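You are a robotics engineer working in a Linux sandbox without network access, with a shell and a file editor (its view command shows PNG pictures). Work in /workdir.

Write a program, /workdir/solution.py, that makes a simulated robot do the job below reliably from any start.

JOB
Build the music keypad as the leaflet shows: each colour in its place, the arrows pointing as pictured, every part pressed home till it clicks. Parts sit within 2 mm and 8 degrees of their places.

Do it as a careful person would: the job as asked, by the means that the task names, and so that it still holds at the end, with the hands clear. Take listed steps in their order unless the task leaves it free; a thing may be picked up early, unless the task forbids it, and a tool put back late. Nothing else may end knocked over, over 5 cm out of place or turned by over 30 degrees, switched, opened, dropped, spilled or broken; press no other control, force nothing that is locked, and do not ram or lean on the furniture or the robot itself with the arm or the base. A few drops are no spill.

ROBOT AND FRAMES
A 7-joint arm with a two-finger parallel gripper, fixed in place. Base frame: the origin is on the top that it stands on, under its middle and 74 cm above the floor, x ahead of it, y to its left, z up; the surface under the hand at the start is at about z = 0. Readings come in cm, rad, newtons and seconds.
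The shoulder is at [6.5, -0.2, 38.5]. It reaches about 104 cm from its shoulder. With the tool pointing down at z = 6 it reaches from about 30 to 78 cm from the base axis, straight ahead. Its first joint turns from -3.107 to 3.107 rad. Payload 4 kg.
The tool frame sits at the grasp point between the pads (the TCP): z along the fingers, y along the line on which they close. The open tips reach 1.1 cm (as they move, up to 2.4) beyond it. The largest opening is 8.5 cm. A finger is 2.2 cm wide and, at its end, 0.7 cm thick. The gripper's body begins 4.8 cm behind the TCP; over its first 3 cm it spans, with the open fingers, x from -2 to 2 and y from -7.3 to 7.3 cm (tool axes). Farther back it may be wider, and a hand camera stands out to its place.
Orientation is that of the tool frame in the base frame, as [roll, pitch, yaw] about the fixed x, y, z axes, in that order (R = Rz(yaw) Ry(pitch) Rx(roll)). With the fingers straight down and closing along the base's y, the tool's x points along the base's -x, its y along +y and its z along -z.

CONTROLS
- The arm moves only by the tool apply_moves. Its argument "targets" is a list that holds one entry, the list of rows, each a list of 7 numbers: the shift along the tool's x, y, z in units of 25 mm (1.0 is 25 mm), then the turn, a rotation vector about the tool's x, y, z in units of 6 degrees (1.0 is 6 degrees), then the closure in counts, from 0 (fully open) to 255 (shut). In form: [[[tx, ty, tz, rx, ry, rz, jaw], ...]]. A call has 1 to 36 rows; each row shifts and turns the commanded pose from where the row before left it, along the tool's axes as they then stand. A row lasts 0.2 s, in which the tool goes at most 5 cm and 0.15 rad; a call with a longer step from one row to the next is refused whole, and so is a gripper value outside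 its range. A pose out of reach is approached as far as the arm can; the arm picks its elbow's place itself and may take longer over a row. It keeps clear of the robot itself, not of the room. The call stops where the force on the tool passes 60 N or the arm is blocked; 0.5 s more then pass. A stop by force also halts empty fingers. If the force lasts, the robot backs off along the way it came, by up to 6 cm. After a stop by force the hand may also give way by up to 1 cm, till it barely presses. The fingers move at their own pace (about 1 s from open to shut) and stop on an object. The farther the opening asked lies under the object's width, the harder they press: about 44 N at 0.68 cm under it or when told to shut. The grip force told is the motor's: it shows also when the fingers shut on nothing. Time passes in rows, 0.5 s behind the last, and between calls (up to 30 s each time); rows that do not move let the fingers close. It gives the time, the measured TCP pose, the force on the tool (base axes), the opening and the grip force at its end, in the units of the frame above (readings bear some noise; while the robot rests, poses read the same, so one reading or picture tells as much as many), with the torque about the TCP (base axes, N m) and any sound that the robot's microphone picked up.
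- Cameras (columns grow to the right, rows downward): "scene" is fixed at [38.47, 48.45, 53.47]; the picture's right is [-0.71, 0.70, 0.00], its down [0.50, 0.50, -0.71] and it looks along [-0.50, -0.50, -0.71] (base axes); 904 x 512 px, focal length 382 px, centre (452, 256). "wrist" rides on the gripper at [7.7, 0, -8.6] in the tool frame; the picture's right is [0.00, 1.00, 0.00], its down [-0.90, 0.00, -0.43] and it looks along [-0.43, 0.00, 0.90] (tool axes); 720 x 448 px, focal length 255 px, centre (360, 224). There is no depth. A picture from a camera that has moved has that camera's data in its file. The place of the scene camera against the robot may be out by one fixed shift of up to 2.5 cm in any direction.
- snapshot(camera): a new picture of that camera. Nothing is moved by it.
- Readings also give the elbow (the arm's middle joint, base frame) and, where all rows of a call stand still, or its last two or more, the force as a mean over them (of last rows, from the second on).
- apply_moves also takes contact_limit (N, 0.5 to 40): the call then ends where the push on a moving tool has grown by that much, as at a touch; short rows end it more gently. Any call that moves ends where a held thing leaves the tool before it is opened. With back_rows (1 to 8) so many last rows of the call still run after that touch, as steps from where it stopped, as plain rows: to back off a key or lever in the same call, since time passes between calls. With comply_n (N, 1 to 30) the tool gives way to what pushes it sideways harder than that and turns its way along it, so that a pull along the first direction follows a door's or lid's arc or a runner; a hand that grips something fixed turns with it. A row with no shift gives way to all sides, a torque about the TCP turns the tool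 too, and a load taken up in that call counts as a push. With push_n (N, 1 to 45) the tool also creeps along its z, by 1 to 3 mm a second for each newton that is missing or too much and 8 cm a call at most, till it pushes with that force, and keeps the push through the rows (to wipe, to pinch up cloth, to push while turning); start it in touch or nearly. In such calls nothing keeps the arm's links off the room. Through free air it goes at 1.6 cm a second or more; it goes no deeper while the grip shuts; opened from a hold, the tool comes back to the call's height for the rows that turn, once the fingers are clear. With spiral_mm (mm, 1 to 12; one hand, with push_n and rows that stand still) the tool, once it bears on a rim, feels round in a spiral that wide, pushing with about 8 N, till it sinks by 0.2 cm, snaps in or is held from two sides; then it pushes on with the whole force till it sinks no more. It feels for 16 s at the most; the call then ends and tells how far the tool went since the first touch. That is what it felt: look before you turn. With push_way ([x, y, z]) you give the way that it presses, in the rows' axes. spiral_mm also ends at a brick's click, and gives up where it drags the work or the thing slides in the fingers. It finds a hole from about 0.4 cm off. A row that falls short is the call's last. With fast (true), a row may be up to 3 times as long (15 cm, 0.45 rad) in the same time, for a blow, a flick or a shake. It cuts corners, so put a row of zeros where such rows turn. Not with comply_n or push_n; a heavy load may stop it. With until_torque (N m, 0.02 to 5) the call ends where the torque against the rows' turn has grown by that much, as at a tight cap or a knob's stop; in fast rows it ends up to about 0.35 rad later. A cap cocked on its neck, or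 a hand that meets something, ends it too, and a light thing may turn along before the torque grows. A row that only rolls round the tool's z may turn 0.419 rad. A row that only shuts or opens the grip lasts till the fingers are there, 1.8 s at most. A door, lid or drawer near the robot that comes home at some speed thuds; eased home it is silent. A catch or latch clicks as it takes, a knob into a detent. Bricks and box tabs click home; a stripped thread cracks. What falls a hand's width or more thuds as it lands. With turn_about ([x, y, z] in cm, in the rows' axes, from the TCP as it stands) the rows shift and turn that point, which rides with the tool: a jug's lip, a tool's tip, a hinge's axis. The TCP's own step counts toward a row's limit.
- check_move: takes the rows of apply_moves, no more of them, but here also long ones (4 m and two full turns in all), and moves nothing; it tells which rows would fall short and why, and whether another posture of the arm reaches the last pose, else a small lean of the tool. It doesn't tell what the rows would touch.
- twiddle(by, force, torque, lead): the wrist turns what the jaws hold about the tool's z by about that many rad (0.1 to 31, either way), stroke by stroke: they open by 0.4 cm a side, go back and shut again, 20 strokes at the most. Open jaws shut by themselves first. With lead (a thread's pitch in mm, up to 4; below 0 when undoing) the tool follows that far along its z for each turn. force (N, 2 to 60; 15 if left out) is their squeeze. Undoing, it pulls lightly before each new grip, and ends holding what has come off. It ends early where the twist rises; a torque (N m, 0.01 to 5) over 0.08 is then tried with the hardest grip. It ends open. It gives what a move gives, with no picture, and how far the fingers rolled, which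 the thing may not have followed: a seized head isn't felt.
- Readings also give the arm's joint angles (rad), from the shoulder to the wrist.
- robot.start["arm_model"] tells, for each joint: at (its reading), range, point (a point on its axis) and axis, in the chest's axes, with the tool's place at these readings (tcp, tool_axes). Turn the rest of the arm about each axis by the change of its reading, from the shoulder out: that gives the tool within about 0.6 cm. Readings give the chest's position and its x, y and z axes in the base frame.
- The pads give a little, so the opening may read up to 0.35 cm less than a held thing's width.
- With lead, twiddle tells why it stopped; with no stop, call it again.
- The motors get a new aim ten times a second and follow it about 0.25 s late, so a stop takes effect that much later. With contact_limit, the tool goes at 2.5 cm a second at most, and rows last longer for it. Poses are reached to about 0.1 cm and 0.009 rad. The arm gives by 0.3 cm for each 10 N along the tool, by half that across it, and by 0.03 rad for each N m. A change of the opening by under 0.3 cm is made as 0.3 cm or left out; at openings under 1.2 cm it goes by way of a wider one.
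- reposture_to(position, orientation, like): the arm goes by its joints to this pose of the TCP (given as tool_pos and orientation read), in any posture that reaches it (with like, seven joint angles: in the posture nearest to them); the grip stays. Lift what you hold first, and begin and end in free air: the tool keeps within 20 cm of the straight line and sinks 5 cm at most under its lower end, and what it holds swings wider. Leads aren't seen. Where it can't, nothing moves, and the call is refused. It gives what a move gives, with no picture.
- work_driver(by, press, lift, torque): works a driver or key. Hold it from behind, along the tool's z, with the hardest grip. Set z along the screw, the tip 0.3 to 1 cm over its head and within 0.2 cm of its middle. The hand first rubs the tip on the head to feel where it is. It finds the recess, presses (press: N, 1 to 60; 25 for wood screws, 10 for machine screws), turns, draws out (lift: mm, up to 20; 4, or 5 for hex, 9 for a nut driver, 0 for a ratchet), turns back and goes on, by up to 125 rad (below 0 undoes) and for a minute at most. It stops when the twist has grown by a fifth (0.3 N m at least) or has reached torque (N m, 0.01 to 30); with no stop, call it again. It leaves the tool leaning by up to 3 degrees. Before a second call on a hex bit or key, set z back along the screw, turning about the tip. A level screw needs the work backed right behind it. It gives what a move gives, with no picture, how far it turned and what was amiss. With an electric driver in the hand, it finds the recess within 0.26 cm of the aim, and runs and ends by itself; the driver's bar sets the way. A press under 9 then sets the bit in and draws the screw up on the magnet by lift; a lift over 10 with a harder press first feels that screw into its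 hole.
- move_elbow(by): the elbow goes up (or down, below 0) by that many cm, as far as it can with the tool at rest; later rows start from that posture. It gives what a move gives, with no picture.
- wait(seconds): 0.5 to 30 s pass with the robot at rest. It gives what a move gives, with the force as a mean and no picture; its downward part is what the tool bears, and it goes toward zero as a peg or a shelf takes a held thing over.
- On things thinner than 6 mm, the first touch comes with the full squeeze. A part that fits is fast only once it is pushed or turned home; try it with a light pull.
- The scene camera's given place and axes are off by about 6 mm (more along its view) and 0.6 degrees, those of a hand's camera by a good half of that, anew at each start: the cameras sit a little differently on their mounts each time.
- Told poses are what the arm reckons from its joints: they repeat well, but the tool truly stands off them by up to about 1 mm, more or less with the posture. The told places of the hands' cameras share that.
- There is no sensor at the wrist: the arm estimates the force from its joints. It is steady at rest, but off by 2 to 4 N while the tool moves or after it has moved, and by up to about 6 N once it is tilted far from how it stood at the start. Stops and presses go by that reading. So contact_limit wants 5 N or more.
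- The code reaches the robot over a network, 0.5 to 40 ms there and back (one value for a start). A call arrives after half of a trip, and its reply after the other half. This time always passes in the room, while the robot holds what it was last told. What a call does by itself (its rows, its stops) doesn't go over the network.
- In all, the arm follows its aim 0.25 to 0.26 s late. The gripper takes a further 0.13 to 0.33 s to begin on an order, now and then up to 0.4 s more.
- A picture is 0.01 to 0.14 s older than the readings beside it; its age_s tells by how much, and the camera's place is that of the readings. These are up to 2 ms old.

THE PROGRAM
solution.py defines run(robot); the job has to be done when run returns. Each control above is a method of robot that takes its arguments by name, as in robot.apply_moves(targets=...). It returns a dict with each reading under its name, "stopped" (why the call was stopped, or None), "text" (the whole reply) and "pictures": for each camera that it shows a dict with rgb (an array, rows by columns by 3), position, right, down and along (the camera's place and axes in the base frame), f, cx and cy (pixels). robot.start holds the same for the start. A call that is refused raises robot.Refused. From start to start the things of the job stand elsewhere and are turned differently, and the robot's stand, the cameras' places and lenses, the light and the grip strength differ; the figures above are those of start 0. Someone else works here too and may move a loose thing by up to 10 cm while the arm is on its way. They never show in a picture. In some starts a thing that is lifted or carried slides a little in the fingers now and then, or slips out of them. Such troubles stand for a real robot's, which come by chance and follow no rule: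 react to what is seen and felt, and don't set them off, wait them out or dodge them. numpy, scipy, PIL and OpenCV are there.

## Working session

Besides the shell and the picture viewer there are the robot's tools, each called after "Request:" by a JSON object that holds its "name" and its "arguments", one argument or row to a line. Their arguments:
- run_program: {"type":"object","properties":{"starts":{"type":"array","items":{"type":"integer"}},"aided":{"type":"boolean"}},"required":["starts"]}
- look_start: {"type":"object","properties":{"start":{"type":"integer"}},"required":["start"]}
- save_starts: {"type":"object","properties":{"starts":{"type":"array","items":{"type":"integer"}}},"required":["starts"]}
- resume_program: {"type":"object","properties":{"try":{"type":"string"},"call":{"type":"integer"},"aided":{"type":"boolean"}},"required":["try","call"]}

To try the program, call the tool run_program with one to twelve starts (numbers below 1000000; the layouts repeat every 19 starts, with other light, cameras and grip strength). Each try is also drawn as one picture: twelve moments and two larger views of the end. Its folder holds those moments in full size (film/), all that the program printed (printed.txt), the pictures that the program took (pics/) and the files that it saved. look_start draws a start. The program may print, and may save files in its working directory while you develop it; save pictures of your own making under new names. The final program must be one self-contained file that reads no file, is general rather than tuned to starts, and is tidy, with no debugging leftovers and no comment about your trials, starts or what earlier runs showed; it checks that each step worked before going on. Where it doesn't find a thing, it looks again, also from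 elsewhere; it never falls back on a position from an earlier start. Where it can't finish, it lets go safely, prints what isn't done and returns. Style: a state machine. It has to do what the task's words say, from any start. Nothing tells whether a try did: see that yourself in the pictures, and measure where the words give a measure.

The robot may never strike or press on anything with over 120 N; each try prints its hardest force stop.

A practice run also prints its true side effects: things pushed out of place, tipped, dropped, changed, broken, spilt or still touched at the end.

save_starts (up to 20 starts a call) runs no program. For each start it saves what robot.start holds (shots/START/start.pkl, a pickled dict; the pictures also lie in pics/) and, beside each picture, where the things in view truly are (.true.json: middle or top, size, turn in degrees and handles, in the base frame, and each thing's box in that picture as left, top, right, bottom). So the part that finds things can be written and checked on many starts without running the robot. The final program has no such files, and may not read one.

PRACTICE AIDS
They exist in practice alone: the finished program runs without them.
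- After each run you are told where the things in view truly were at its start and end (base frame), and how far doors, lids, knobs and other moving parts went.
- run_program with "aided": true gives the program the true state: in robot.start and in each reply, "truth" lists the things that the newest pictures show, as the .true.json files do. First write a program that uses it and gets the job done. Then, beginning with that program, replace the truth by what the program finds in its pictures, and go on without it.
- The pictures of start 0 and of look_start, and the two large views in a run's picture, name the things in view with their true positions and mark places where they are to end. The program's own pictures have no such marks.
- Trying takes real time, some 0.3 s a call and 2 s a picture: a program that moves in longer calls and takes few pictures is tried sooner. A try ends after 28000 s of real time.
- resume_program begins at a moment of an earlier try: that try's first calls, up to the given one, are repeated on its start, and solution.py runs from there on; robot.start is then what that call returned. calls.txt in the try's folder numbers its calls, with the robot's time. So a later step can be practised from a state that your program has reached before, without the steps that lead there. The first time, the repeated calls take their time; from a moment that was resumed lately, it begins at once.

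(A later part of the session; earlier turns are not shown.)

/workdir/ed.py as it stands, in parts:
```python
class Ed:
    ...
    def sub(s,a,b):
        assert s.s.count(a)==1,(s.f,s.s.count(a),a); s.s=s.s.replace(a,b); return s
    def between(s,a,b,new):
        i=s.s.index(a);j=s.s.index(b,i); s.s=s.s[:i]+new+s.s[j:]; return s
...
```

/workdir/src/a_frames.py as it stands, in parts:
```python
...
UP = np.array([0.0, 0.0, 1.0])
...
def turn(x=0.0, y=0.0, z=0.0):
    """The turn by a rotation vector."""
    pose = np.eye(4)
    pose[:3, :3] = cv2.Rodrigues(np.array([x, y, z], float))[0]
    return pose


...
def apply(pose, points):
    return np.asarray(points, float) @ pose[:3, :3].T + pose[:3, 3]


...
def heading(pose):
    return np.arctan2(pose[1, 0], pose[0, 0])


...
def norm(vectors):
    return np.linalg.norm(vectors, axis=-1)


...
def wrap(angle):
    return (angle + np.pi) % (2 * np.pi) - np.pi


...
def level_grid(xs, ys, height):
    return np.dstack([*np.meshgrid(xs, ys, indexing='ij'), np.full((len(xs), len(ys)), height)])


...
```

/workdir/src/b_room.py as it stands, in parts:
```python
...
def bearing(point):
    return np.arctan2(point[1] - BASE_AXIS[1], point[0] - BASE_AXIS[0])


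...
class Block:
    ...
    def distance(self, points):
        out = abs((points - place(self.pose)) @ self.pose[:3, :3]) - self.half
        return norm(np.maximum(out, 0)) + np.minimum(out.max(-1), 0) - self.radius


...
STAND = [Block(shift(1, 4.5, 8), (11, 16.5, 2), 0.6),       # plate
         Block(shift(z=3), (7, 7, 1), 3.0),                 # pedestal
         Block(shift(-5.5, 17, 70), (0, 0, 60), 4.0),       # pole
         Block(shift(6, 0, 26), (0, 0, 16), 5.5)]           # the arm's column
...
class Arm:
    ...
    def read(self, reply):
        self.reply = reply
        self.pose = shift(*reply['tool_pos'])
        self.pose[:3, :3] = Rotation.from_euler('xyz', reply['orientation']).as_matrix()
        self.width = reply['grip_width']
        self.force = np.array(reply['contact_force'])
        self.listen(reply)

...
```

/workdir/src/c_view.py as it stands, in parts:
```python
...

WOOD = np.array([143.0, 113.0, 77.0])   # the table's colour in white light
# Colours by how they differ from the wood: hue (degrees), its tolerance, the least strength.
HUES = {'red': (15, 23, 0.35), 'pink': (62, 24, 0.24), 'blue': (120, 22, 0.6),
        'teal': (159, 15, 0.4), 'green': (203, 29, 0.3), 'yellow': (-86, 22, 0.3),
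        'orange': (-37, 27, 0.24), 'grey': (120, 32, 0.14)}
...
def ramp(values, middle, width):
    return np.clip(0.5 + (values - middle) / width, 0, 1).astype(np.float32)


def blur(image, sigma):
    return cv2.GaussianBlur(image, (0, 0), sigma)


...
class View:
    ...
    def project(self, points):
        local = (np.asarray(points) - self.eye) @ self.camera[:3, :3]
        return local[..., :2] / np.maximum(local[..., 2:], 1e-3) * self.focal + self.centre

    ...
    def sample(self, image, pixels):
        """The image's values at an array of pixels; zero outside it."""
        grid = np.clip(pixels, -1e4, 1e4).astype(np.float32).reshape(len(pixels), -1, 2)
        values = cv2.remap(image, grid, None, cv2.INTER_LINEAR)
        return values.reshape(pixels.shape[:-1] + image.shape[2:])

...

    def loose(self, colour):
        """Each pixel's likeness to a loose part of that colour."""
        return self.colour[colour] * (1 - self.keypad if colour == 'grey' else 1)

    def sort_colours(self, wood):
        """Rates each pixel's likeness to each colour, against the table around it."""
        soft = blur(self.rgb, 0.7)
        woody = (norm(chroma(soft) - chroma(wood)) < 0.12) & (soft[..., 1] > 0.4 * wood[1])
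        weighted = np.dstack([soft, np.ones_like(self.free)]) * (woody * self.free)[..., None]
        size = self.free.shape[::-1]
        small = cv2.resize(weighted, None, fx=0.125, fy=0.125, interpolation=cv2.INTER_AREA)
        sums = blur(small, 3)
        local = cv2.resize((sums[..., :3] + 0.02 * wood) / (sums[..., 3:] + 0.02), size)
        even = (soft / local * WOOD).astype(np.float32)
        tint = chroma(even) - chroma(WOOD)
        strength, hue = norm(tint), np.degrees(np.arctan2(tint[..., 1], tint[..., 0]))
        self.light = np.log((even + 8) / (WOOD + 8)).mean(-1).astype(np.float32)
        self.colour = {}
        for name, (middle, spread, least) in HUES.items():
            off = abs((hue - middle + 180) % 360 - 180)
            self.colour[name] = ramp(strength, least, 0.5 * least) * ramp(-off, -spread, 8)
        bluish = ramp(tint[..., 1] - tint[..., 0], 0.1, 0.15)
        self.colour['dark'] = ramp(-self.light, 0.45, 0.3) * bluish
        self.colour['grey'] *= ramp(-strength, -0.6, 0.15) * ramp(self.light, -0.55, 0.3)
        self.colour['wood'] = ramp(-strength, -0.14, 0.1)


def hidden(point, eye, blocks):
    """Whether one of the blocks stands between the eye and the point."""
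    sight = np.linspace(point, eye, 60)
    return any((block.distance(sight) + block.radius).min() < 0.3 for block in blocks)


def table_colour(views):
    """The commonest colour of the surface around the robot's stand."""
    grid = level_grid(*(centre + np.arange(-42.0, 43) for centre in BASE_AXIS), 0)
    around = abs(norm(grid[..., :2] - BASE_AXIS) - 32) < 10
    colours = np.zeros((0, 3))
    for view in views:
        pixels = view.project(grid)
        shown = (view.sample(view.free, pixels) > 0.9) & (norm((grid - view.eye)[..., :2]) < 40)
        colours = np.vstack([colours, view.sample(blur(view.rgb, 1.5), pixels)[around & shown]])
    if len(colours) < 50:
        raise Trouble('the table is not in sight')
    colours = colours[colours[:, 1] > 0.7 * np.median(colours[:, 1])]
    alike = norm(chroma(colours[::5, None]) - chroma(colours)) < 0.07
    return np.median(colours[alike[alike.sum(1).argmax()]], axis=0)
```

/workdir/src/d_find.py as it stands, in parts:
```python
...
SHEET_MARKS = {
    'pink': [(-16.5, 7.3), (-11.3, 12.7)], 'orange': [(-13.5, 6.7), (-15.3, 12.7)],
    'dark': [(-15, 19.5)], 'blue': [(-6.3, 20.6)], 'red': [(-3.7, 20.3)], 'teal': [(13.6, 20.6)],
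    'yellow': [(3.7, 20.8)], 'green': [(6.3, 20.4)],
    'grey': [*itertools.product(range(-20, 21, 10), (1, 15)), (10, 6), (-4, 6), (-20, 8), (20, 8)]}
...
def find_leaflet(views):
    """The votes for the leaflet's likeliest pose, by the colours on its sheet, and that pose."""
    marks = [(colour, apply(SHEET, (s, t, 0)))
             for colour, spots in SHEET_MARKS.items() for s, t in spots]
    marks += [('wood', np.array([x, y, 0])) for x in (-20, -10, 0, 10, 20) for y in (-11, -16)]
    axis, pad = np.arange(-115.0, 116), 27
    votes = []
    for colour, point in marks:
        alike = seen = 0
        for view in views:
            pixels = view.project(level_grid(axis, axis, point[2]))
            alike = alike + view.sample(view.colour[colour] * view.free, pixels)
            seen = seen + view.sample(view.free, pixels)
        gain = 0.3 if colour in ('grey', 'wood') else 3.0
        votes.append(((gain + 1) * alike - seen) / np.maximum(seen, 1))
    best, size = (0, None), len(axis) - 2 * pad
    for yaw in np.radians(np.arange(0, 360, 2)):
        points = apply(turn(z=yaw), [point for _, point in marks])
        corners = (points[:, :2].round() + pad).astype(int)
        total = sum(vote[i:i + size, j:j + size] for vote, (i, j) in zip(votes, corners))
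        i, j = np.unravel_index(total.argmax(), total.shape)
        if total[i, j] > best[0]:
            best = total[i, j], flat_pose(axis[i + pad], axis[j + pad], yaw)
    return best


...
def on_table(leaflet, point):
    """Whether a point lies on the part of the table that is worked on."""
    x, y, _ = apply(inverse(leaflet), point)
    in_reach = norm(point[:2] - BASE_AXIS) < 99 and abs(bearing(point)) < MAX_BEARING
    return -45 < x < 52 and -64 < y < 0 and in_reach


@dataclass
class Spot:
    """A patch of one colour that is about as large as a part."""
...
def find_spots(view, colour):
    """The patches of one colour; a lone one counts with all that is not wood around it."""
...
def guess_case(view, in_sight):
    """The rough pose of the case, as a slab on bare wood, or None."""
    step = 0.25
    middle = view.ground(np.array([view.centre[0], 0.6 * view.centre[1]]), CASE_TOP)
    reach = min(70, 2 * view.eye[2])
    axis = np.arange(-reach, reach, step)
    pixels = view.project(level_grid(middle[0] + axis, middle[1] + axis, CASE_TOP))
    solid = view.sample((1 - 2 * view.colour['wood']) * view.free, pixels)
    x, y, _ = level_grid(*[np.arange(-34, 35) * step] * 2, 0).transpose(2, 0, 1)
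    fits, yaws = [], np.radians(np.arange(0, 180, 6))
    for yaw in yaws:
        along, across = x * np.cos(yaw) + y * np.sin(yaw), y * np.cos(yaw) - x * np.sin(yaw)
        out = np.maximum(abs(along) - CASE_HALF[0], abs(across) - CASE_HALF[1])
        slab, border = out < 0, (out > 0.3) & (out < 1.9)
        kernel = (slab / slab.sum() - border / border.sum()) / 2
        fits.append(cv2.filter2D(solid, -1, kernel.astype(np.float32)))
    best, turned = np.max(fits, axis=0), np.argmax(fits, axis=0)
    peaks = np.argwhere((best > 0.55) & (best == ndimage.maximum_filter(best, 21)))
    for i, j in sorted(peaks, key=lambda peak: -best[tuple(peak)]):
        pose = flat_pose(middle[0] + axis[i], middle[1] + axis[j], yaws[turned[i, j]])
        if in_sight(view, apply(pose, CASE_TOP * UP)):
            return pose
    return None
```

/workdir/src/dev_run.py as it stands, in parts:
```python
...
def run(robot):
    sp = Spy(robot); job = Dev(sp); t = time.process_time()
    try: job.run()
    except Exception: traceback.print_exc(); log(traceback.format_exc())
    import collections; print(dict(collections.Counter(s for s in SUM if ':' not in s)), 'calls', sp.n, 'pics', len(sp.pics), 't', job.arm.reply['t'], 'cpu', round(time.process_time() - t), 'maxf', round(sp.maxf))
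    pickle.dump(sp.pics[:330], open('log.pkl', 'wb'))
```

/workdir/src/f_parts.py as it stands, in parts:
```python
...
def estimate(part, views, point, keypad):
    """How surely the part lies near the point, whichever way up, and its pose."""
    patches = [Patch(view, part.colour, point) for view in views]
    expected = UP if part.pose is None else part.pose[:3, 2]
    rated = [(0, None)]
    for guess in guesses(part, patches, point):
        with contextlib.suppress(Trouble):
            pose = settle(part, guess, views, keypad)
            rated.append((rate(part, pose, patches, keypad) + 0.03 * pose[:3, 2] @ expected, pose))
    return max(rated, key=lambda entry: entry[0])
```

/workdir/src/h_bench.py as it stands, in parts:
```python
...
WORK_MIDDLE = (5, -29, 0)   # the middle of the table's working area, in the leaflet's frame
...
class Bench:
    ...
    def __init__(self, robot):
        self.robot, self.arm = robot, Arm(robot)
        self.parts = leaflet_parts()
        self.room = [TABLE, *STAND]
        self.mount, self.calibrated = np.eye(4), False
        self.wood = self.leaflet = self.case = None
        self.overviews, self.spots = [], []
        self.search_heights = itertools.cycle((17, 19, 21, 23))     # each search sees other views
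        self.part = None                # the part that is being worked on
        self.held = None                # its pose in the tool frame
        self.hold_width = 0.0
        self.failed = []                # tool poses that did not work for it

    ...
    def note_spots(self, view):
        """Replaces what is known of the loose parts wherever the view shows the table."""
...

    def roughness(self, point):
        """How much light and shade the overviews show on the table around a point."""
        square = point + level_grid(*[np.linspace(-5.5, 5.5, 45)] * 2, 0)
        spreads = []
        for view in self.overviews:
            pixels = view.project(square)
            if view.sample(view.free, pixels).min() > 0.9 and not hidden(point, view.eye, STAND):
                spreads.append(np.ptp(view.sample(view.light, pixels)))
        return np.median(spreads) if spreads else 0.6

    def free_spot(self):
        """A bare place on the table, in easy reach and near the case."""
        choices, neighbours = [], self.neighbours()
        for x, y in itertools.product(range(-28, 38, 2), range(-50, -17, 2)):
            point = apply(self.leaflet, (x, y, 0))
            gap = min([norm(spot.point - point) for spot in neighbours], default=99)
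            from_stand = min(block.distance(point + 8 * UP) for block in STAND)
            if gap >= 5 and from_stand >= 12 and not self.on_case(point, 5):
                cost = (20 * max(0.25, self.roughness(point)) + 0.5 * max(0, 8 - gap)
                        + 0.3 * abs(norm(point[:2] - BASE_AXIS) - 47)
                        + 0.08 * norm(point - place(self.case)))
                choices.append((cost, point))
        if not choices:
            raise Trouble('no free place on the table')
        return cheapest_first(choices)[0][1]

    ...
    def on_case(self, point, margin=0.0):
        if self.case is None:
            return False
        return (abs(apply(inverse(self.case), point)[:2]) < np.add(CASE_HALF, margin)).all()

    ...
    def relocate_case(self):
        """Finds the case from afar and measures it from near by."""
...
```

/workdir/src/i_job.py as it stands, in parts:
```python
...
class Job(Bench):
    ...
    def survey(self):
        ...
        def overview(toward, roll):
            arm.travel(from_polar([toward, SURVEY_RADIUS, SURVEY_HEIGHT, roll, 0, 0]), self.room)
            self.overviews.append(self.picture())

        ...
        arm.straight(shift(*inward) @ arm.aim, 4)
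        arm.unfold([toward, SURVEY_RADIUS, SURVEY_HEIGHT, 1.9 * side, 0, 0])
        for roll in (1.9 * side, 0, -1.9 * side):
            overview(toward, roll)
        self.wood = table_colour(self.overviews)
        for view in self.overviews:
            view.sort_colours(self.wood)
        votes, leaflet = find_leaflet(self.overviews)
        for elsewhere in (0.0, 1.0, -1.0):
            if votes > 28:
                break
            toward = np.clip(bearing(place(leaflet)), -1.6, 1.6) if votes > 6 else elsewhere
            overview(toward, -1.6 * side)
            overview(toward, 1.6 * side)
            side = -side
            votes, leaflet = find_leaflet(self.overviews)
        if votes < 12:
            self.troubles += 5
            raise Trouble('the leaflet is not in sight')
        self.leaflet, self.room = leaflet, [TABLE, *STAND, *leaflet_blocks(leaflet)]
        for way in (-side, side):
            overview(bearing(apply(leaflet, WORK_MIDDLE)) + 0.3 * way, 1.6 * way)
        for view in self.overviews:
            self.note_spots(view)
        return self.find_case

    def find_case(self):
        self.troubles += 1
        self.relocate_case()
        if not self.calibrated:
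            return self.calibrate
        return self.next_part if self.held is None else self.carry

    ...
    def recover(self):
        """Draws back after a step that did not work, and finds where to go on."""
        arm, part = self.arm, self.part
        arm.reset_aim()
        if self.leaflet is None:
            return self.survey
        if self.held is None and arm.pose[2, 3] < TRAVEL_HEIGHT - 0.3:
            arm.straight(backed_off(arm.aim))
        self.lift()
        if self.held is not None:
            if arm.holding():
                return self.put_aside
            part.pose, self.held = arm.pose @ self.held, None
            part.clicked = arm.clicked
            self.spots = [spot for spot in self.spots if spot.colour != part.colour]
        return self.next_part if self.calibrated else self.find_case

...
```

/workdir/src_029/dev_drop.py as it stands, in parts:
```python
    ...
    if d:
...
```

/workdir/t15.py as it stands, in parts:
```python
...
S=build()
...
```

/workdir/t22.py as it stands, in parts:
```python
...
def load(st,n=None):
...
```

View /workdir/v/a.png

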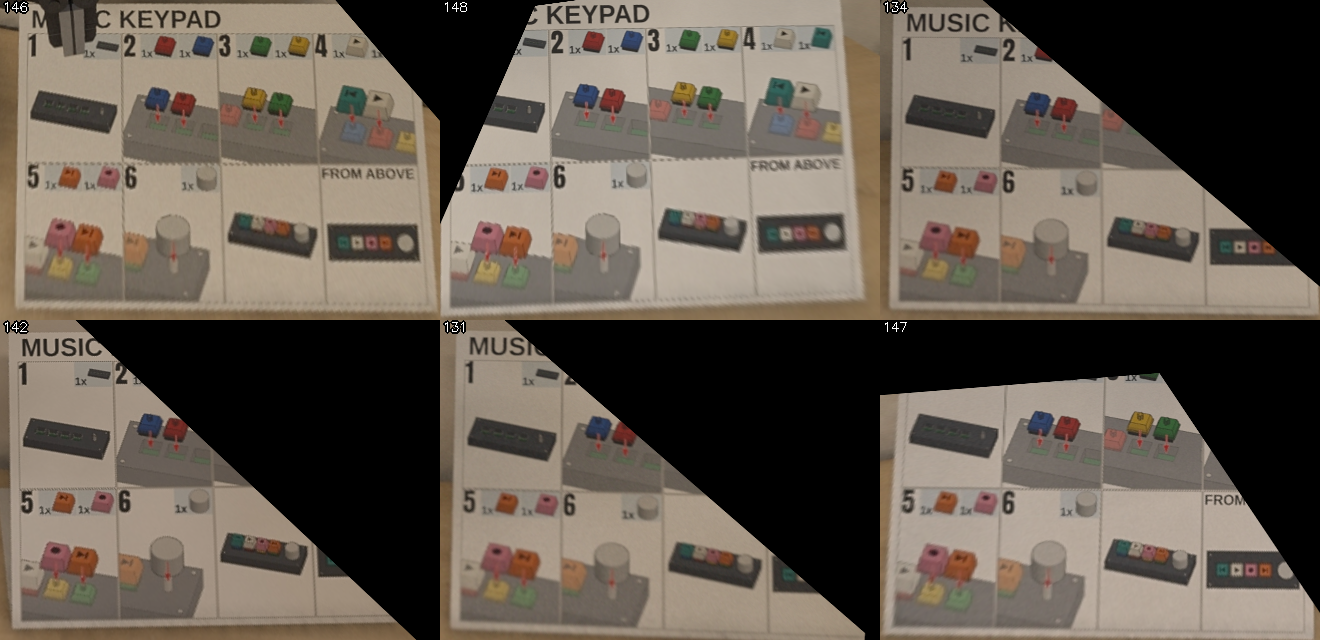

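```bash
cd /workdir && cat > t23.py <<'EOF'
from t22 import *
def fl(views,pose,mode):
    marks=[(c,S.apply(S.SHEET,(s,t,0))) for c,sp in S.SHEET_MARKS.items() for s,t in sp]+[('wood',np.array([x,y,0])) for x in (-20,-10,0,10,20) for y in (-11,-16)]
    axis,pad=np.arange(-115.,116),27;V=[[],[],[]]
    for c,p in marks:
        A=[];N=[]
        for v in views:
            u=v.project(S.level_grid(axis,axis,p[2]));A.append(v.sample(v.colour[c]*v.free,u));N.append(v.sample(v.free,u))
        A=np.array(A);N=np.array(N);plain=c in('grey','wood');g=.3 if plain else 3
        old=((g+1)*A.sum(0)-N.sum(0))/np.maximum(N.sum(0),1);V[0].append(old)
        V[1].append(old if plain else 4*A.max(0)-N.max(0))
        V[2].append(old if plain else (4*sum(np.minimum(cv2.dilate(a,np.ones((3,3))),n) for a,n in zip(A,N))-N.sum(0))/np.maximum(N.sum(0),1))
    size=len(axis)-2*pad;ax=axis[pad:-pad];near=np.hypot(ax[:,None]-pose[0,3],ax-pose[1,3])<5;out=[]
    for votes in V:
        b=o=-9
        for yaw in np.radians(np.arange(0,360,2)):
            cs=(S.apply(S.turn(z=yaw),[p for _,p in marks])[:,:2].round()+pad).astype(int)
            t=sum(v[i:i+size,j:j+size] for v,(i,j) in zip(votes,cs))
            if abs(S.wrap(yaw-S.heading(pose)))<.25: b=max(b,t[near].max());o=max(o,t[~near].max())
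            else: o=max(o,t.max())
        out.append('%2.0f/%2.0f'%(b,o))
    return out
for st in sorted(int(f[3:-4]) for f in glob.glob('sv/*.pkl')):
    vs,pose,w=load(st,-2);print(st,len(vs),'| 3:',*fl(vs[:3],pose,0),'| 5:',*(fl(vs[:5],pose,0) if len(vs)>3 else ''),'| all:',*(fl(vs,pose,0) if len(vs)>5 else ''))
EOF
time python3 t23.py
```

```text
1 3 | 3: 33/ 8 34/ 9 34/16 | 5: | all:
2 3 | 3: 31/ 9 31/10 34/18 | 5: | all:
3 3 | 3: 37/ 7 37/ 7 37/14 | 5: | all:
4 5 | 3: 18/15 18/15 19/16 | 5: 32/ 4 37/11 37/14 | all:
5 3 | 3: 33/ 4 35/ 4 36/13 | 5: | all:
6 5 | 3: 25/12 25/13 26/20 | 5: 31/ 5 33/ 9 35/15 | all:
8 9 | 3: 14/10 14/10 15/10 | 5: 20/ 3 35/ 5 34/16 | all: 21/ 3 36/ 5 34/16
9 9 | 3: 17/ 9 17/ 9 17/11 | 5: 24/ 7 26/10 27/17 | all: 23/ 6 26/10 26/17
10 5 | 3: 26/10 26/10 26/16 | 5: 36/ 6 36/ 7 36/13 | all:
13 9 | 3: 26/11 27/13 27/21 | 5: 24/ 4 36/ 8 32/13 | all: 21/ 4 37/ 8 32/12
16 3 | 3: 36/ 4 36/ 5 37/15 | 5: | all:
17 9 | 3: 10/ 7 10/ 7 10/ 8 | 5: 26/13 27/14 27/20 | all: 25/12 27/14 27/20
18 3 | 3: 31/ 6 31/ 6 31/14 | 5: | all:
68 5 | 3: 18/14 18/14 19/15 | 5: 33/ 9 35/12 36/17 | all:
71 3 | 3: 32/ 4 35/ 6 37/15 | 5: | all:
72 3 | 3: 37/ 5 37/ 5 37/15 | 5: | all:
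76 5 | 3: 28/14 28/16 30/24 | 5: 31/ 8 34/18 35/16 | all:
83 5 | 3: 27/11 28/11 28/22 | 5: 29/ 4 37/ 7 34/13 | all:
88 3 | 3: 36/ 7 37/ 7 37/16 | 5: | all:
130 3 | 3: 37/ 7 37/ 7 37/16 | 5: | all:
131 9 | 3:  6/ 4  6/ 4  6/ 5 | 5:  6/ 4  6/ 4  6/ 5 | all: 25/ 8 26/10 26/16
132 3 | 3: 36/ 5 37/ 7 37/15 | 5: | all:
133 5 | 3: 24/13 25/16 25/18 | 5: 28/ 8 36/17 36/18 | all:
134 9 | 3: 27/12 27/12 27/23 | 5: 25/ 4 36/ 8 33/11 | all: 23/ 4 36/ 8 32/ 9
135 5 | 3: 27/17 28/18 28/22 | 5: 29/ 6 36/16 36/16 | all:
136 5 | 3: 21/13 21/13 22/14 | 5: 32/ 4 37/ 7 37/14 | all:
137 5 | 3: 21/14 21/14 21/17 | 5: 36/ 7 36/ 9 37/16 | all:
138 5 | 3: 27/ 7 30/11 34/17 | 5: 30/ 6 36/14 36/15 | all:
139 3 | 3: 33/ 3 34/ 3 34/13 | 5: | all:
140 3 | 3: 30/ 3 36/ 8 36/17 | 5: | all:
141 3 | 3: 34/12 34/12 34/21 | 5: | all:
142 9 | 3:  8/ 8  8/ 8  8/ 9 | 5: 23/ 7 23/ 9 24/16 | all: 23/ 7 25/10 25/19
143 3 | 3: 33/ 4 35/ 7 35/17 | 5: | all:
144 5 | 3: 19/18 19/18 20/18 | 5: 33/10 34/14 36/17 | all:
145 3 | 3: 28/ 4 32/ 7 35/13 | 5: | all:
146 9 | 3: 10/ 3 28/ 3 22/ 3 | 5: 11/ 3 30/ 6 24/ 5 | all: 13/ 3 30/ 8 26/ 6
147 3 | 3: 37/ 4 37/ 4 37/15 | 5: | all:
148 9 | 3: 16/ 5 24/11 26/15 | 5: 21/ 5 35/11 35/11 | all: 21/ 5 35/11 35/13
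149 9 | 3: 22/13 22/17 22/18 | 5: 27/ 4 35/19 35/14 | all: 27/ 3 35/19 35/13
150 3 | 3: 31/12 31/12 32/20 | 5: | all:
151 5 | 3: 18/13 18/13 19/14 | 5: 35/ 6 37/12 37/18 | all:
real	0m44.755s
user	0m44.496s
sys	0m0.548s
```

```bash
cd /workdir && cat > /tmp/e.py <<'EOF'
from ed import Ed
import re
with Ed('c_view.py') as e:
    e.between('''        self.colour = {}
''','''

def hidden''','''        rated = {'wood': ramp(-strength, -0.14, 0.1)}
        for name, (middle, spread, least) in HUES.items():
            off = abs((hue - middle + 180) % 360 - 180)
            rated[name] = ramp(strength, least, 0.5 * least) * ramp(-off, -spread, 8)
        rated['dark'] = ramp(-self.light, 0.45, 0.3) * ramp(tint[..., 1] - tint[..., 0], 0.1, 0.15)
        rated['grey'] *= ramp(-strength, -0.6, 0.15) * ramp(self.light, -0.55, 0.3)
        self.ratings = {name: cv2.convertScaleAbs(rated[name], alpha=255) for name in rated}

    def colour(self, name):
        """Each pixel's likeness to that colour, from 0 to 1."""
        return self.ratings[name].astype(np.float32) / 255

    def loose(self, name):
        """Each pixel's likeness to a loose part of that colour."""
        return self.colour(name) * (1 - self.keypad if name == 'grey' else 1)
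''')
    e.between('''    def loose(self, colour):''','''    def sort_colours''','')
    e.sub("WOOD = np.array([143.0, 113.0, 77.0])   #","WOOD = np.float32([143, 113, 77])       #")
for f in ('c_view.py','d_find.py','f_parts.py','h_bench.py','i_job.py'):
    with Ed(f) as e: e.s=re.sub(r'\.colour\[([^\]]*)\]',r'.colour(\1)',e.s)
with Ed('d_find.py') as e:
    e.between('''        alike = seen = 0
''','''    best, size = ''','''        alike, seen = [], []
        for view in views:
            pixels = view.project(level_grid(axis, axis, point[2]))
            alike.append(view.sample(view.colour(colour) * view.free, pixels))
            seen.append(view.sample(view.free, pixels))
        if colour in ('grey', 'wood'):
            votes.append((1.3 * sum(alike) - sum(seen)) / np.maximum(sum(seen), 1))
        else:   # a small mark counts if any view shows it
            votes.append(4 * np.max(alike, 0) - np.max(seen, 0))
''')
    e.sub('''    fits, yaws = [], np.radians(np.arange(0, 180, 6))
    for yaw in yaws:
''','''    best, yaws = np.zeros_like(solid), np.zeros_like(solid)
    for yaw in np.radians(np.arange(0, 180, 6)):
''')
    e.sub('''        fits.append(cv2.filter2D(solid, -1, kernel.astype(np.float32)))
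    best, turned = np.max(fits, axis=0), np.argmax(fits, axis=0)
''','''        match = cv2.filter2D(solid, -1, kernel.astype(np.float32))
        yaws[match > best] = yaw
        best = np.maximum(best, match)
''')
    e.sub('yaws[turned[i, j]]','yaws[i, j]')
    e.sub('''@dataclass
class Spot''','''def roughness(point, views):
    """How much light and shade the views show on the table around a point."""
    square = point + level_grid(*[np.linspace(-5.5, 5.5, 45)] * 2, 0)
    spreads = []
    for view in views:
        pixels = view.project(square)
        if view.sample(view.free, pixels).min() > 0.9 and not hidden(point, view.eye, STAND):
            spreads.append(np.ptp(view.sample(view.light, pixels)))
    return np.median(spreads) if spreads else 0.6


def table_places(leaflet, views):
    """Points of the table that are clear of the robot's stand, each with its roughness."""
    points = apply(leaflet, level_grid(range(-28, 38, 2), range(-50, -17, 2), 0)).reshape(-1, 3)
    return [(point, roughness(point, views)) for point in points
            if min(block.distance(point + 8 * UP) for block in STAND) >= 12]


@dataclass
class Spot''')
with Ed('h_bench.py') as e:
    e.between('    def roughness','    def free_spot','')
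    e.between('''        for x, y in itertools.product(range(-28''','''                        + 0.3 * abs''','''        for point, rough in self.places:
            gap = min([norm(spot.point - point) for spot in neighbours], default=99)
            if gap >= 5 and not self.on_case(point, 5):
                cost = (20 * max(0.25, rough) + 0.5 * max(0, 8 - gap)
''')
    e.sub('self.overviews, self.spots = [], []','self.overviews, self.spots, self.places = [], [], []')
with Ed('i_job.py') as e:
    e.sub('''        for elsewhere in (0.0, 1.0, -1.0):
            if votes > 28:
''','''        for enough, elsewhere in ((28, 0.0), (24, 1.0), (22, -1.0)):
            if votes > enough:
''')
    e.sub('if votes < 12:','if votes < 15:')
    e.sub('''            self.note_spots(view)
        return self.find_case
''','''            self.note_spots(view)
        self.places = table_places(leaflet, self.overviews)
        return self.find_case
''')
    e.sub('''        self.relocate_case()
        if not self.calibrated:
''','''        self.relocate_case()
        self.overviews.clear()
        if not self.calibrated:
''')
    e.sub('''        if self.leaflet is None:
            return self.survey''','''        if not self.places:
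            return self.survey''')
with Ed('dev_run.py') as e:
    e.sub("'maxf', round(sp.maxf))","'maxf', round(sp.maxf), 'MB', __import__('resource').getrusage(0).ru_maxrss // 1024)")
EOF
PYTHONPATH=. python3 /tmp/e.py; awk 'length>100{print FILENAME":"FNR": "$0}' src/[a-i]_*.py; ./mk.sh; python3 chk.py | grep -v shadow; ./mk.sh src/dev_run.py; cat > t24.py <<'EOF'
import resource
m=lambda t:print(t,resource.getrusage(0).ru_maxrss//1024)
from t22 import *
m('base');vs,pose,w=load(146,7);m('views');print(S.find_leaflet(vs)[0]);m('leaf');print(len(S.table_places(pose,vs)));[S.find_spots(v,c) for v in vs for c in S.HUES];m('spots');print([S.guess_case(v,lambda v,p:S.on_table(pose,p)) is not None for v in vs]);m('case')
print({k:(x.dtype,x.nbytes//1000) for k,x in vars(vs[0]).items() if hasattr(x,'nbytes') and x.nbytes>1e4},w.dtype)
EOF
python3 t24.py
```

```text
unused {'run'}
never read set()
unknown set()
base 102
views 237
29.76351
leaf 237
559
spots 238
[False, True, False, False, False, False, False]
case 239
{'rgb': (dtype('float32'), 3870), 'keypad': (dtype('float32'), 1290), 'free': (dtype('float32'), 1290), 'light': (dtype('float32'), 1290)} float64
```

```bash
cd /workdir && cat > /tmp/e.py <<'EOF'
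from ed import Ed
with Ed('c_view.py') as e:
    e.sub('colours = np.zeros((0, 3))','colours = np.zeros((0, 3), np.float32)')
    e.between('''        weighted = np.dstack''','''        tint = ''','''        weight = (woody * self.free)[..., None]
        small = cv2.resize(np.dstack([soft * weight, weight]), None, fx=0.125, fy=0.125,
                           interpolation=cv2.INTER_AREA)
        sums = blur(small, 3)
        table = (sums[..., :3] + 0.02 * wood) / (sums[..., 3:] + 0.02)
        even = soft / cv2.resize(table / WOOD, self.free.shape[::-1])
''')
    e.sub('.mean(-1).astype(np.float32)','.mean(-1)')
with Ed('i_job.py') as e:
    e.sub('''            overview(bearing(apply(leaflet, WORK_MIDDLE)) + 0.3 * way, 1.6 * way)
''','''            with contextlib.suppress(Trouble):
                overview(bearing(apply(leaflet, WORK_MIDDLE)) + 0.3 * way, 1.6 * way)
''')
EOF
PYTHONPATH=. python3 /tmp/e.py; ./mk.sh src/dev_run.py; python3 t24.py; rm -rf runs/00*/pics runs/01*/pics runs/00*/film runs/01*/film
```

```text
base 102
views 208
29.76351
leaf 208
559
spots 209
[False, True, False, False, False, False, False]
case 231
{'rgb': (dtype('float32'), 3870), 'keypad': (dtype('float32'), 1290), 'free': (dtype('float32'), 1290), 'light': (dtype('float32'), 1290)} float32
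```

Request:
{"name": "run_program", "arguments": {
  "starts": [140,141,142,144,146,147,150,152,153,154,155,156],
  "aided": true
}}

```text
start 140: the program ran to its end; ended at 395 s after 314 calls; force stops 0; side effects: none; picture: runs/032_start140/film.png
truly, at the start (base frame, cm): keypad case middle [57.3, 6.5, 1.4], turned 21.0 degrees; blue key switch middle [51.0, -3.1, 0.9], turned 99.0 degrees; teal key cap middle [72.3, 12.6, 0.5], turned -179.0 degrees; red key switch middle [68.4, -1.9, 0.9], turned 67.0 degrees; white key cap middle [54.5, -9.8, 0.5], turned -62.0 degrees; yellow key switch middle [69.2, 8.6, 0.9], turned -107.0 degrees; pink key cap middle [75.6, -5.2, 0.5], turned 46.0 degrees; green key switch middle [38.3, 12.6, 0.9], turned 83.0 degrees; orange key cap middle [48.8, -16.1, 0.5], turned -75.0 degrees; volume knob middle [55.1, -4.1, 0.8], turned -68.0 degrees; keypad leaflet middle [50.2, 29.4, 13.3], turned 0.0 degrees; switch holder middle [39.9, 2.7, 0.4], turned 0.0 degrees
truly, at the end (base frame, cm): keypad case middle [57.4, 6.5, 1.4], turned 21.0 degrees; teal key cap middle [53.6, 5.0, 2.9], turned 21.0 degrees; white key cap middle [55.3, 5.7, 2.9], turned 21.0 degrees; pink key cap middle [57.1, 6.4, 2.9], turned 111.0 degrees; orange key cap middle [58.9, 7.0, 2.9], turned 21.0 degrees; volume knob middle [61.5, 8.0, 2.5], turned -48.0 degrees; switch holder middle [39.9, 2.7, 0.4], turned 0.0 degrees; keypad leaflet middle [50.2, 29.4, 13.3], turned 0.0 degrees
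grasp: the white cap slipped out
The keypad is built.
{'teal cap set down': 1} calls 314 pics 79 t 394.5 cpu 28 maxf 24 MB 370

start 141: the program ran to its end; ended at 408 s after 307 calls; force stops 0; side effects: none; picture: runs/032_start141/film.png
truly, at the start (base frame, cm): keypad case middle [14.6, -31.6, 1.4], turned -56.0 degrees; blue key switch middle [25.5, -9.8, 0.9], turned 1.0 degrees; teal key cap middle [41.0, -26.0, 0.5], turned -106.0 degrees; red key switch middle [28.2, -13.1, 0.9], turned 6.0 degrees; white key cap middle [24.9, -28.7, 0.5], turned 128.0 degrees; yellow key switch middle [38.7, -14.2, 0.9], turned -21.0 degrees; pink key cap middle [20.7, -18.1, 0.5], turned -69.0 degrees; green key switch middle [19.8, -9.1, 0.9], turned 125.0 degrees; orange key cap middle [44.5, -33.0, 0.5], turned -43.0 degrees; volume knob middle [27.3, -4.1, 0.8], turned 114.0 degrees; keypad leaflet middle [51.2, 5.0, 13.3], turned -40.0 degrees
truly, at the end (base frame, cm): keypad case middle [14.6, -31.6, 1.4], turned -56.0 degrees; teal key cap middle [12.3, -28.2, 2.9], turned -56.0 degrees; white key cap middle [13.4, -29.8, 2.9], turned -56.0 degrees; pink key cap middle [14.5, -31.4, 2.9], turned -56.0 degrees; orange key cap middle [15.5, -33.0, 2.9], turned -56.0 degrees; volume knob middle [17.1, -35.3, 2.5], turned 72.0 degrees; switch holder middle [17.7, 3.5, 0.4], turned -49.0 degrees
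The keypad is built.
{'green switch set down': 1, 'white cap set down': 1} calls 307 pics 75 t 407.8 cpu 31 maxf 25 MB 310

start 142: the program ran to its end; ended at 453 s after 329 calls; force stops 0; side effects: none; picture: runs/032_start142/film.png
truly, at the start (base frame, cm): keypad case middle [47.9, 38.9, 1.4], turned -68.0 degrees; blue key switch middle [51.9, 27.6, 0.9], turned -100.0 degrees; teal key cap middle [57.1, 18.2, 0.5], turned -178.0 degrees; red key switch middle [53.1, 17.0, 0.9], turned 117.0 degrees; white key cap middle [58.7, 45.7, 0.5], turned -105.0 degrees; yellow key switch middle [59.8, 32.8, 0.9], turned -78.0 degrees; pink key cap middle [61.4, 21.0, 0.5], turned 178.0 degrees; green key switch middle [48.4, 24.3, 0.9], turned -106.0 degrees; orange key cap middle [43.0, 27.2, 0.5], turned -110.0 degrees; volume knob middle [68.2, 17.9, 0.8], turned 43.0 degrees
truly, at the end (base frame, cm): keypad case middle [47.9, 38.9, 1.4], turned -68.0 degrees; teal key cap middle [46.3, 42.7, 2.9], turned -68.0 degrees; white key cap middle [47.1, 41.0, 2.9], turned -68.0 degrees; pink key cap middle [47.8, 39.2, 2.9], turned 112.0 degrees; orange key cap middle [48.5, 37.4, 2.9], turned -68.0 degrees; volume knob middle [49.5, 34.8, 2.5], turned -47.0 degrees; switch holder middle [35.0, 27.3, 0.4], turned 5.0 degrees; keypad leaflet middle [55.7, 60.5, 13.3], turned 9.0 degrees
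The keypad is built.
{'blue switch set down': 2} calls 329 pics 82 t 452.9 cpu 39 maxf 31 MB 345

start 144: the program ran to its end; ended at 472 s after 336 calls; force stops 0; side effects: none; picture: runs/032_start144/film.png
truly, at the start (base frame, cm): keypad case middle [23.2, 32.9, 1.4], turned 98.0 degrees; blue key switch middle [34.9, 13.9, 0.9], turned 48.0 degrees; teal key cap middle [30.2, 29.0, 0.5], turned -140.0 degrees; red key switch middle [30.4, 14.0, 0.9], turned 61.0 degrees; white key cap middle [34.5, 33.9, 0.5], turned 49.0 degrees; yellow key switch middle [23.4, 12.1, 0.9], turned -83.0 degrees; pink key cap middle [47.2, 15.6, 0.5], turned -177.0 degrees; green key switch middle [35.5, 19.8, 0.9], turned 13.0 degrees; orange key cap middle [53.9, 26.8, 0.5], turned -111.0 degrees; volume knob middle [38.3, 25.9, 0.8], turned -62.0 degrees
truly, at the end (base frame, cm): keypad case middle [23.2, 32.9, 1.4], turned 98.0 degrees; teal key cap middle [23.7, 28.8, 2.9], turned 98.0 degrees; white key cap middle [23.5, 30.7, 2.9], turned 98.0 degrees; pink key cap middle [23.2, 32.6, 2.9], turned -82.0 degrees; orange key cap middle [23.0, 34.5, 2.9], turned 98.0 degrees; volume knob middle [22.6, 37.3, 2.5], turned -2.0 degrees; switch holder middle [11.3, 25.4, 0.4], turned 0.0 degrees; keypad leaflet middle [30.9, 54.1, 13.3], turned 6.0 degrees
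grasp: the yellow switch was not gripped well
The keypad is built.
{'yellow switch set down': 2} calls 336 pics 86 t 472.1 cpu 43 maxf 32 MB 402

start 146: the program ran to its end; ended at 481 s after 350 calls; force stops 0; side effects: none; picture: runs/032_start146/film.png
truly, at the start (base frame, cm): keypad case middle [39.6, 34.5, 1.4], turned -116.0 degrees; blue key switch middle [46.4, 27.8, 0.9], turned 98.0 degrees; teal key cap middle [47.1, 13.4, 0.5], turned 59.0 degrees; red key switch middle [44.5, 20.2, 0.9], turned 3.0 degrees; white key cap middle [49.8, 30.3, 0.5], turned 38.0 degrees; yellow key switch middle [53.0, 23.8, 0.9], turned -97.0 degrees; pink key cap middle [54.0, 35.9, 0.5], turned -88.0 degrees; green key switch middle [66.6, 34.8, 0.9], turned -15.0 degrees; orange key cap middle [60.4, 50.9, 0.5], turned -118.0 degrees; volume knob middle [50.7, 49.8, 0.8], turned 36.0 degrees; keypad leaflet middle [22.2, 47.8, 13.3], turned 60.0 degrees; switch holder middle [34.4, 18.0, 0.4], turned 49.0 degrees
truly, at the end (base frame, cm): keypad case middle [39.5, 34.4, 1.4], turned -117.0 degrees; teal key cap middle [41.3, 38.0, 2.9], turned -117.0 degrees; white key cap middle [40.5, 36.3, 2.9], turned -117.0 degrees; pink key cap middle [39.6, 34.6, 2.9], turned -26.0 degrees; orange key cap middle [38.8, 32.9, 2.9], turned -117.0 degrees; volume knob middle [37.5, 30.4, 2.5], turned 54.0 degrees; switch holder middle [34.4, 18.0, 0.4], turned 49.0 degrees; keypad leaflet middle [22.2, 47.8, 13.3], turned 60.0 degrees
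carry: the white cap slipped out
set_down: the white cap slipped out
The keypad is built.
{'white cap set down': 2} calls 350 pics 88 t 481.1 cpu 40 maxf 28 MB 324

start 147: the program ran to its end; ended at 401 s after 311 calls; force stops 0; side effects: none; picture: runs/032_start147/film.png
truly, at the start (base frame, cm): keypad case middle [18.3, -33.5, 1.4], turned -67.0 degrees; blue key switch middle [28.7, -22.6, 0.9], turned 91.0 degrees; teal key cap middle [16.7, -48.7, 0.5], turned 23.0 degrees; red key switch middle [27.4, -31.8, 0.9], turned -96.0 degrees; white key cap middle [6.8, -26.0, 0.5], turned 71.0 degrees; yellow key switch middle [25.4, -40.9, 0.9], turned -23.0 degrees; pink key cap middle [19.4, -52.8, 0.5], turned -7.0 degrees; green key switch middle [-2.0, -40.7, 0.9], turned -5.0 degrees; orange key cap middle [8.2, -38.0, 0.5], turned 78.0 degrees; volume knob middle [10.2, -59.7, 0.8], turned 137.0 degrees; keypad leaflet middle [45.4, -30.0, 13.3], turned -104.0 degrees; switch holder middle [18.7, -15.5, 0.4], turned -91.0 degrees
truly, at the end (base frame, cm): keypad case middle [18.3, -33.5, 1.4], turned -68.0 degrees; teal key cap middle [16.8, -29.7, 2.9], turned -68.0 degrees; white key cap middle [17.5, -31.5, 2.9], turned -68.0 degrees; pink key cap middle [18.2, -33.3, 2.9], turned 22.0 degrees; orange key cap middle [18.9, -35.0, 2.9], turned -68.0 degrees; volume knob middle [20.0, -37.6, 2.5], turned 152.0 degrees; switch holder middle [18.7, -15.5, 0.4], turned -91.0 degrees; keypad leaflet middle [45.4, -30.0, 13.3], turned -104.0 degrees
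The keypad is built.
{'white cap set down': 1, 'orange cap set down': 1} calls 311 pics 74 t 400.8 cpu 29 maxf 27 MB 385

start 150: the program ran to its end; ended at 373 s after 283 calls; force stops 0; side effects: none; picture: runs/032_start150/film.png
truly, at the start (base frame, cm): keypad case middle [56.5, 45.5, 1.4], turned 120.0 degrees; blue key switch middle [30.5, 47.0, 0.9], turned 9.0 degrees; teal key cap middle [41.0, 32.5, 0.5], turned -173.0 degrees; red key switch middle [49.1, 36.4, 0.9], turned 145.0 degrees; white key cap middle [60.4, 14.1, 0.5], turned 166.0 degrees; yellow key switch middle [48.5, 30.7, 0.9], turned -93.0 degrees; pink key cap middle [72.7, 24.4, 0.5], turned -166.0 degrees; green key switch middle [59.1, 20.6, 0.9], turned 37.0 degrees; orange key cap middle [44.7, 42.1, 0.5], turned -37.0 degrees; volume knob middle [58.4, 30.7, 0.8], turned 124.0 degrees; switch holder middle [31.7, 32.0, 0.4], turned 2.0 degrees; keypad leaflet middle [49.2, 64.4, 13.3], turned 4.0 degrees
truly, at the end (base frame, cm): keypad case middle [56.3, 45.3, 1.4], turned 123.0 degrees; teal key cap middle [58.6, 41.9, 2.9], turned 123.0 degrees; white key cap middle [57.5, 43.5, 2.9], turned 123.0 degrees; pink key cap middle [56.5, 45.1, 2.9], turned -57.0 degrees; orange key cap middle [55.5, 46.7, 2.9], turned 123.0 degrees; volume knob middle [53.9, 49.0, 2.5], turned -163.0 degrees; keypad leaflet middle [49.2, 64.4, 13.3], turned 4.0 degrees; switch holder middle [31.7, 32.0, 0.4], turned 2.0 degrees
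verify: the knob is not seen in its seat
The keypad is built.
{} calls 283 pics 68 t 372.9 cpu 24 maxf 25 MB 314

start 152: the program ran to its end; ended at 386 s after 272 calls; force stops 0; side effects: none; picture: runs/032_start152/film.png
truly, at the start (base frame, cm): keypad case middle [36.1, 1.8, 1.4], turned -93.0 degrees; blue key switch middle [8.8, 29.7, 0.9], turned -116.0 degrees; teal key cap middle [43.0, 20.4, 0.5], turned 178.0 degrees; red key switch middle [25.1, 14.6, 0.9], turned -75.0 degrees; white key cap middle [41.3, 12.2, 0.5], turned -37.0 degrees; yellow key switch middle [26.6, 10.6, 0.9], turned 38.0 degrees; pink key cap middle [26.4, 27.6, 0.5], turned -165.0 degrees; green key switch middle [33.7, 22.0, 0.9], turned 27.0 degrees; orange key cap middle [21.1, 25.1, 0.5], turned 149.0 degrees; volume knob middle [12.5, 23.1, 0.8], turned -35.0 degrees
truly, at the end (base frame, cm): keypad case middle [36.0, 1.7, 1.4], turned -93.0 degrees; teal key cap middle [36.2, 5.8, 2.9], turned -93.0 degrees; white key cap middle [36.1, 3.9, 2.9], turned -93.0 degrees; pink key cap middle [36.1, 2.0, 2.9], turned 87.0 degrees; orange key cap middle [36.0, 0.1, 2.9], turned -93.0 degrees; volume knob middle [35.8, -2.7, 2.5], turned 163.0 degrees; switch holder middle [4.3, 18.1, 0.4], turned 5.0 degrees
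The keypad is built.
{} calls 272 pics 66 t 385.6 cpu 21 maxf 26 MB 318

start 153: the program ran to its end; ended at 325 s after 268 calls; force stops 0; side effects: none; picture: runs/032_start153/film.png
truly, at the start (base frame, cm): keypad case middle [71.8, 16.2, 1.4], turned 154.0 degrees; blue key switch middle [58.1, 33.4, 0.9], turned 76.0 degrees; teal key cap middle [61.5, 1.7, 0.5], turned -19.0 degrees; red key switch middle [54.9, 23.4, 0.9], turned -151.0 degrees; white key cap middle [62.1, 21.5, 0.5], turned -98.0 degrees; yellow key switch middle [59.6, 17.5, 0.9], turned -15.0 degrees; pink key cap middle [46.1, 17.0, 0.5], turned -74.0 degrees; green key switch middle [50.8, 32.6, 0.9], turned -72.0 degrees; orange key cap middle [67.9, 31.0, 0.5], turned -132.0 degrees; volume knob middle [58.0, 11.9, 0.8], turned -11.0 degrees; switch holder middle [40.7, 10.1, 0.4], turned 40.0 degrees; keypad leaflet middle [37.3, 38.7, 13.3], turned 37.0 degrees
truly, at the end (base frame, cm): keypad case middle [71.8, 16.2, 1.4], turned 155.0 degrees; teal key cap middle [75.5, 14.4, 2.9], turned 154.0 degrees; white key cap middle [73.8, 15.2, 2.9], turned 155.0 degrees; pink key cap middle [72.1, 16.0, 2.9], turned -115.0 degrees; orange key cap middle [70.3, 16.8, 2.9], turned 155.0 degrees; volume knob middle [67.8, 18.0, 2.5], turned -51.0 degrees; switch holder middle [40.7, 10.1, 0.4], turned 40.0 degrees; keypad leaflet middle [37.3, 38.7, 13.3], turned 37.0 degrees
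The keypad is built.
{} calls 268 pics 62 t 325.0 cpu 19 maxf 32 MB 307

start 154: the program ran to its end; ended at 533 s after 363 calls; force stops 0; side effects: none; picture: runs/032_start154/film.png
truly, at the start (base frame, cm): keypad case middle [45.3, 9.5, 1.4], turned -101.0 degrees; blue key switch middle [55.1, 16.2, 0.9], turned 66.0 degrees; teal key cap middle [50.8, 24.3, 0.5], turned 26.0 degrees; red key switch middle [13.4, 27.0, 0.9], turned -18.0 degrees; white key cap middle [59.2, 23.5, 0.5], turned -156.0 degrees; yellow key switch middle [34.7, 11.6, 0.9], turned 84.0 degrees; pink key cap middle [49.4, 19.7, 0.5], turned -37.0 degrees; green key switch middle [24.8, -1.2, 0.9], turned -138.0 degrees; orange key cap middle [29.6, 20.0, 0.5], turned 161.0 degrees; volume knob middle [56.7, -3.4, 0.8], turned -173.0 degrees
truly, at the end (base frame, cm): keypad case middle [45.3, 9.6, 1.4], turned -101.0 degrees; teal key cap middle [46.1, 13.6, 2.9], turned -100.0 degrees; white key cap middle [45.7, 11.7, 2.9], turned -101.0 degrees; pink key cap middle [45.4, 9.8, 2.9], turned 169.0 degrees; orange key cap middle [45.0, 8.0, 2.9], turned -101.0 degrees; volume knob middle [44.5, 5.2, 2.5], turned 139.0 degrees; switch holder middle [19.1, 14.5, 0.4], turned -2.0 degrees; keypad leaflet middle [29.4, 44.0, 13.3], turned 6.0 degrees
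insert: the red switch slid in the fingers
verify: the green switch is not seen in its seat
insert: the orange cap slid in the fingers
set_down: the orange cap slipped out
carry: the knob slipped out
The keypad is built.
{'red switch set down': 1, 'knob set down': 1} calls 363 pics 95 t 533.0 cpu 43 maxf 29 MB 417

start 155: the program ran to its end; ended at 538 s after 370 calls; force stops 0; side effects: none; picture: runs/032_start155/film.png
truly, at the start (base frame, cm): keypad case middle [26.6, 29.5, 1.4], turned -117.0 degrees; blue key switch middle [3.0, 24.2, 0.9], turned -142.0 degrees; teal key cap middle [37.1, 5.2, 0.5], turned 96.0 degrees; red key switch middle [30.9, 19.1, 0.9], turned 39.0 degrees; white key cap middle [23.6, 16.9, 0.5], turned 118.0 degrees; yellow key switch middle [29.5, 9.3, 0.9], turned 58.0 degrees; pink key cap middle [58.7, 10.0, 0.5], turned -36.0 degrees; green key switch middle [22.3, 9.0, 0.9], turned 79.0 degrees; orange key cap middle [33.2, -3.8, 0.5], turned 172.0 degrees; volume knob middle [31.1, 14.0, 0.8], turned 57.0 degrees
truly, at the end (base frame, cm): keypad case middle [26.7, 29.5, 1.4], turned -117.0 degrees; teal key cap middle [28.5, 33.1, 2.9], turned -117.0 degrees; white key cap middle [27.7, 31.4, 2.9], turned -117.0 degrees; pink key cap middle [26.8, 29.7, 2.9], turned 63.0 degrees; orange key cap middle [25.9, 28.0, 2.9], turned -117.0 degrees; volume knob middle [24.6, 25.5, 2.5], turned 89.0 degrees; switch holder middle [12.2, 17.5, 0.4], turned -6.0 degrees; keypad leaflet middle [33.1, 47.7, 13.3], turned -6.0 degrees
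grasp: the teal cap slipped out
carry: the pink cap slipped out
The keypad is built.
{'blue switch set down': 1, 'teal cap set down': 1, 'pink cap set down': 1} calls 370 pics 95 t 537.7 cpu 40 maxf 24 MB 385

start 156: the program ran to its end; ended at 333 s after 269 calls; force stops 0; side effects: none; picture: runs/032_start156/film.png
truly, at the start (base frame, cm): keypad case middle [37.4, 15.9, 1.4], turned 23.0 degrees; blue key switch middle [21.8, 22.4, 0.9], turned 100.0 degrees; teal key cap middle [36.9, -5.9, 0.5], turned -69.0 degrees; red key switch middle [49.6, 9.2, 0.9], turned 99.0 degrees; white key cap middle [35.1, 5.1, 0.5], turned 148.0 degrees; yellow key switch middle [47.8, 21.8, 0.9], turned 99.0 degrees; pink key cap middle [49.5, 14.0, 0.5], turned 86.0 degrees; green key switch middle [55.2, 6.0, 0.9], turned 12.0 degrees; orange key cap middle [58.7, 15.1, 0.5], turned -83.0 degrees; volume knob middle [40.5, 2.9, 0.8], turned -34.0 degrees
truly, at the end (base frame, cm): keypad case middle [37.6, 21.6, 1.4], turned 9.0 degrees; teal key cap middle [33.6, 20.9, 2.9], turned 9.0 degrees; white key cap middle [35.4, 21.2, 2.9], turned 9.0 degrees; pink key cap middle [37.3, 21.5, 2.9], turned 99.0 degrees; orange key cap middle [39.2, 21.8, 2.9], turned 9.0 degrees; volume knob middle [42.0, 22.3, 2.5], turned -32.0 degrees; switch holder middle [22.0, 14.2, 0.4], turned -4.0 degrees; keypad leaflet middle [47.9, 42.2, 13.3], turned -12.0 degrees
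The keypad is built.
{} calls 269 pics 65 t 333.4 cpu 22 maxf 24 MB 322
```

```bash
cd /workdir && python3 - <<'EOF'
s=open('src/b_room.py').read().rstrip('\n')+'\n';open('src/b_room.py','w').write(s)
EOF
cat > src/dev_t.py <<'EOF'
SEED = None
COUNT = {'red': 1, 'green': 1, 'teal': 1, 'orange': 1, 'knob': 1}
OFFS = {'yellow switch': 0.2, 'pink cap': 0.2}
EOF
./mk.sh src/dev_run.py src/dev_t.py src/dev_drop.py
```

```text
(no output)
```

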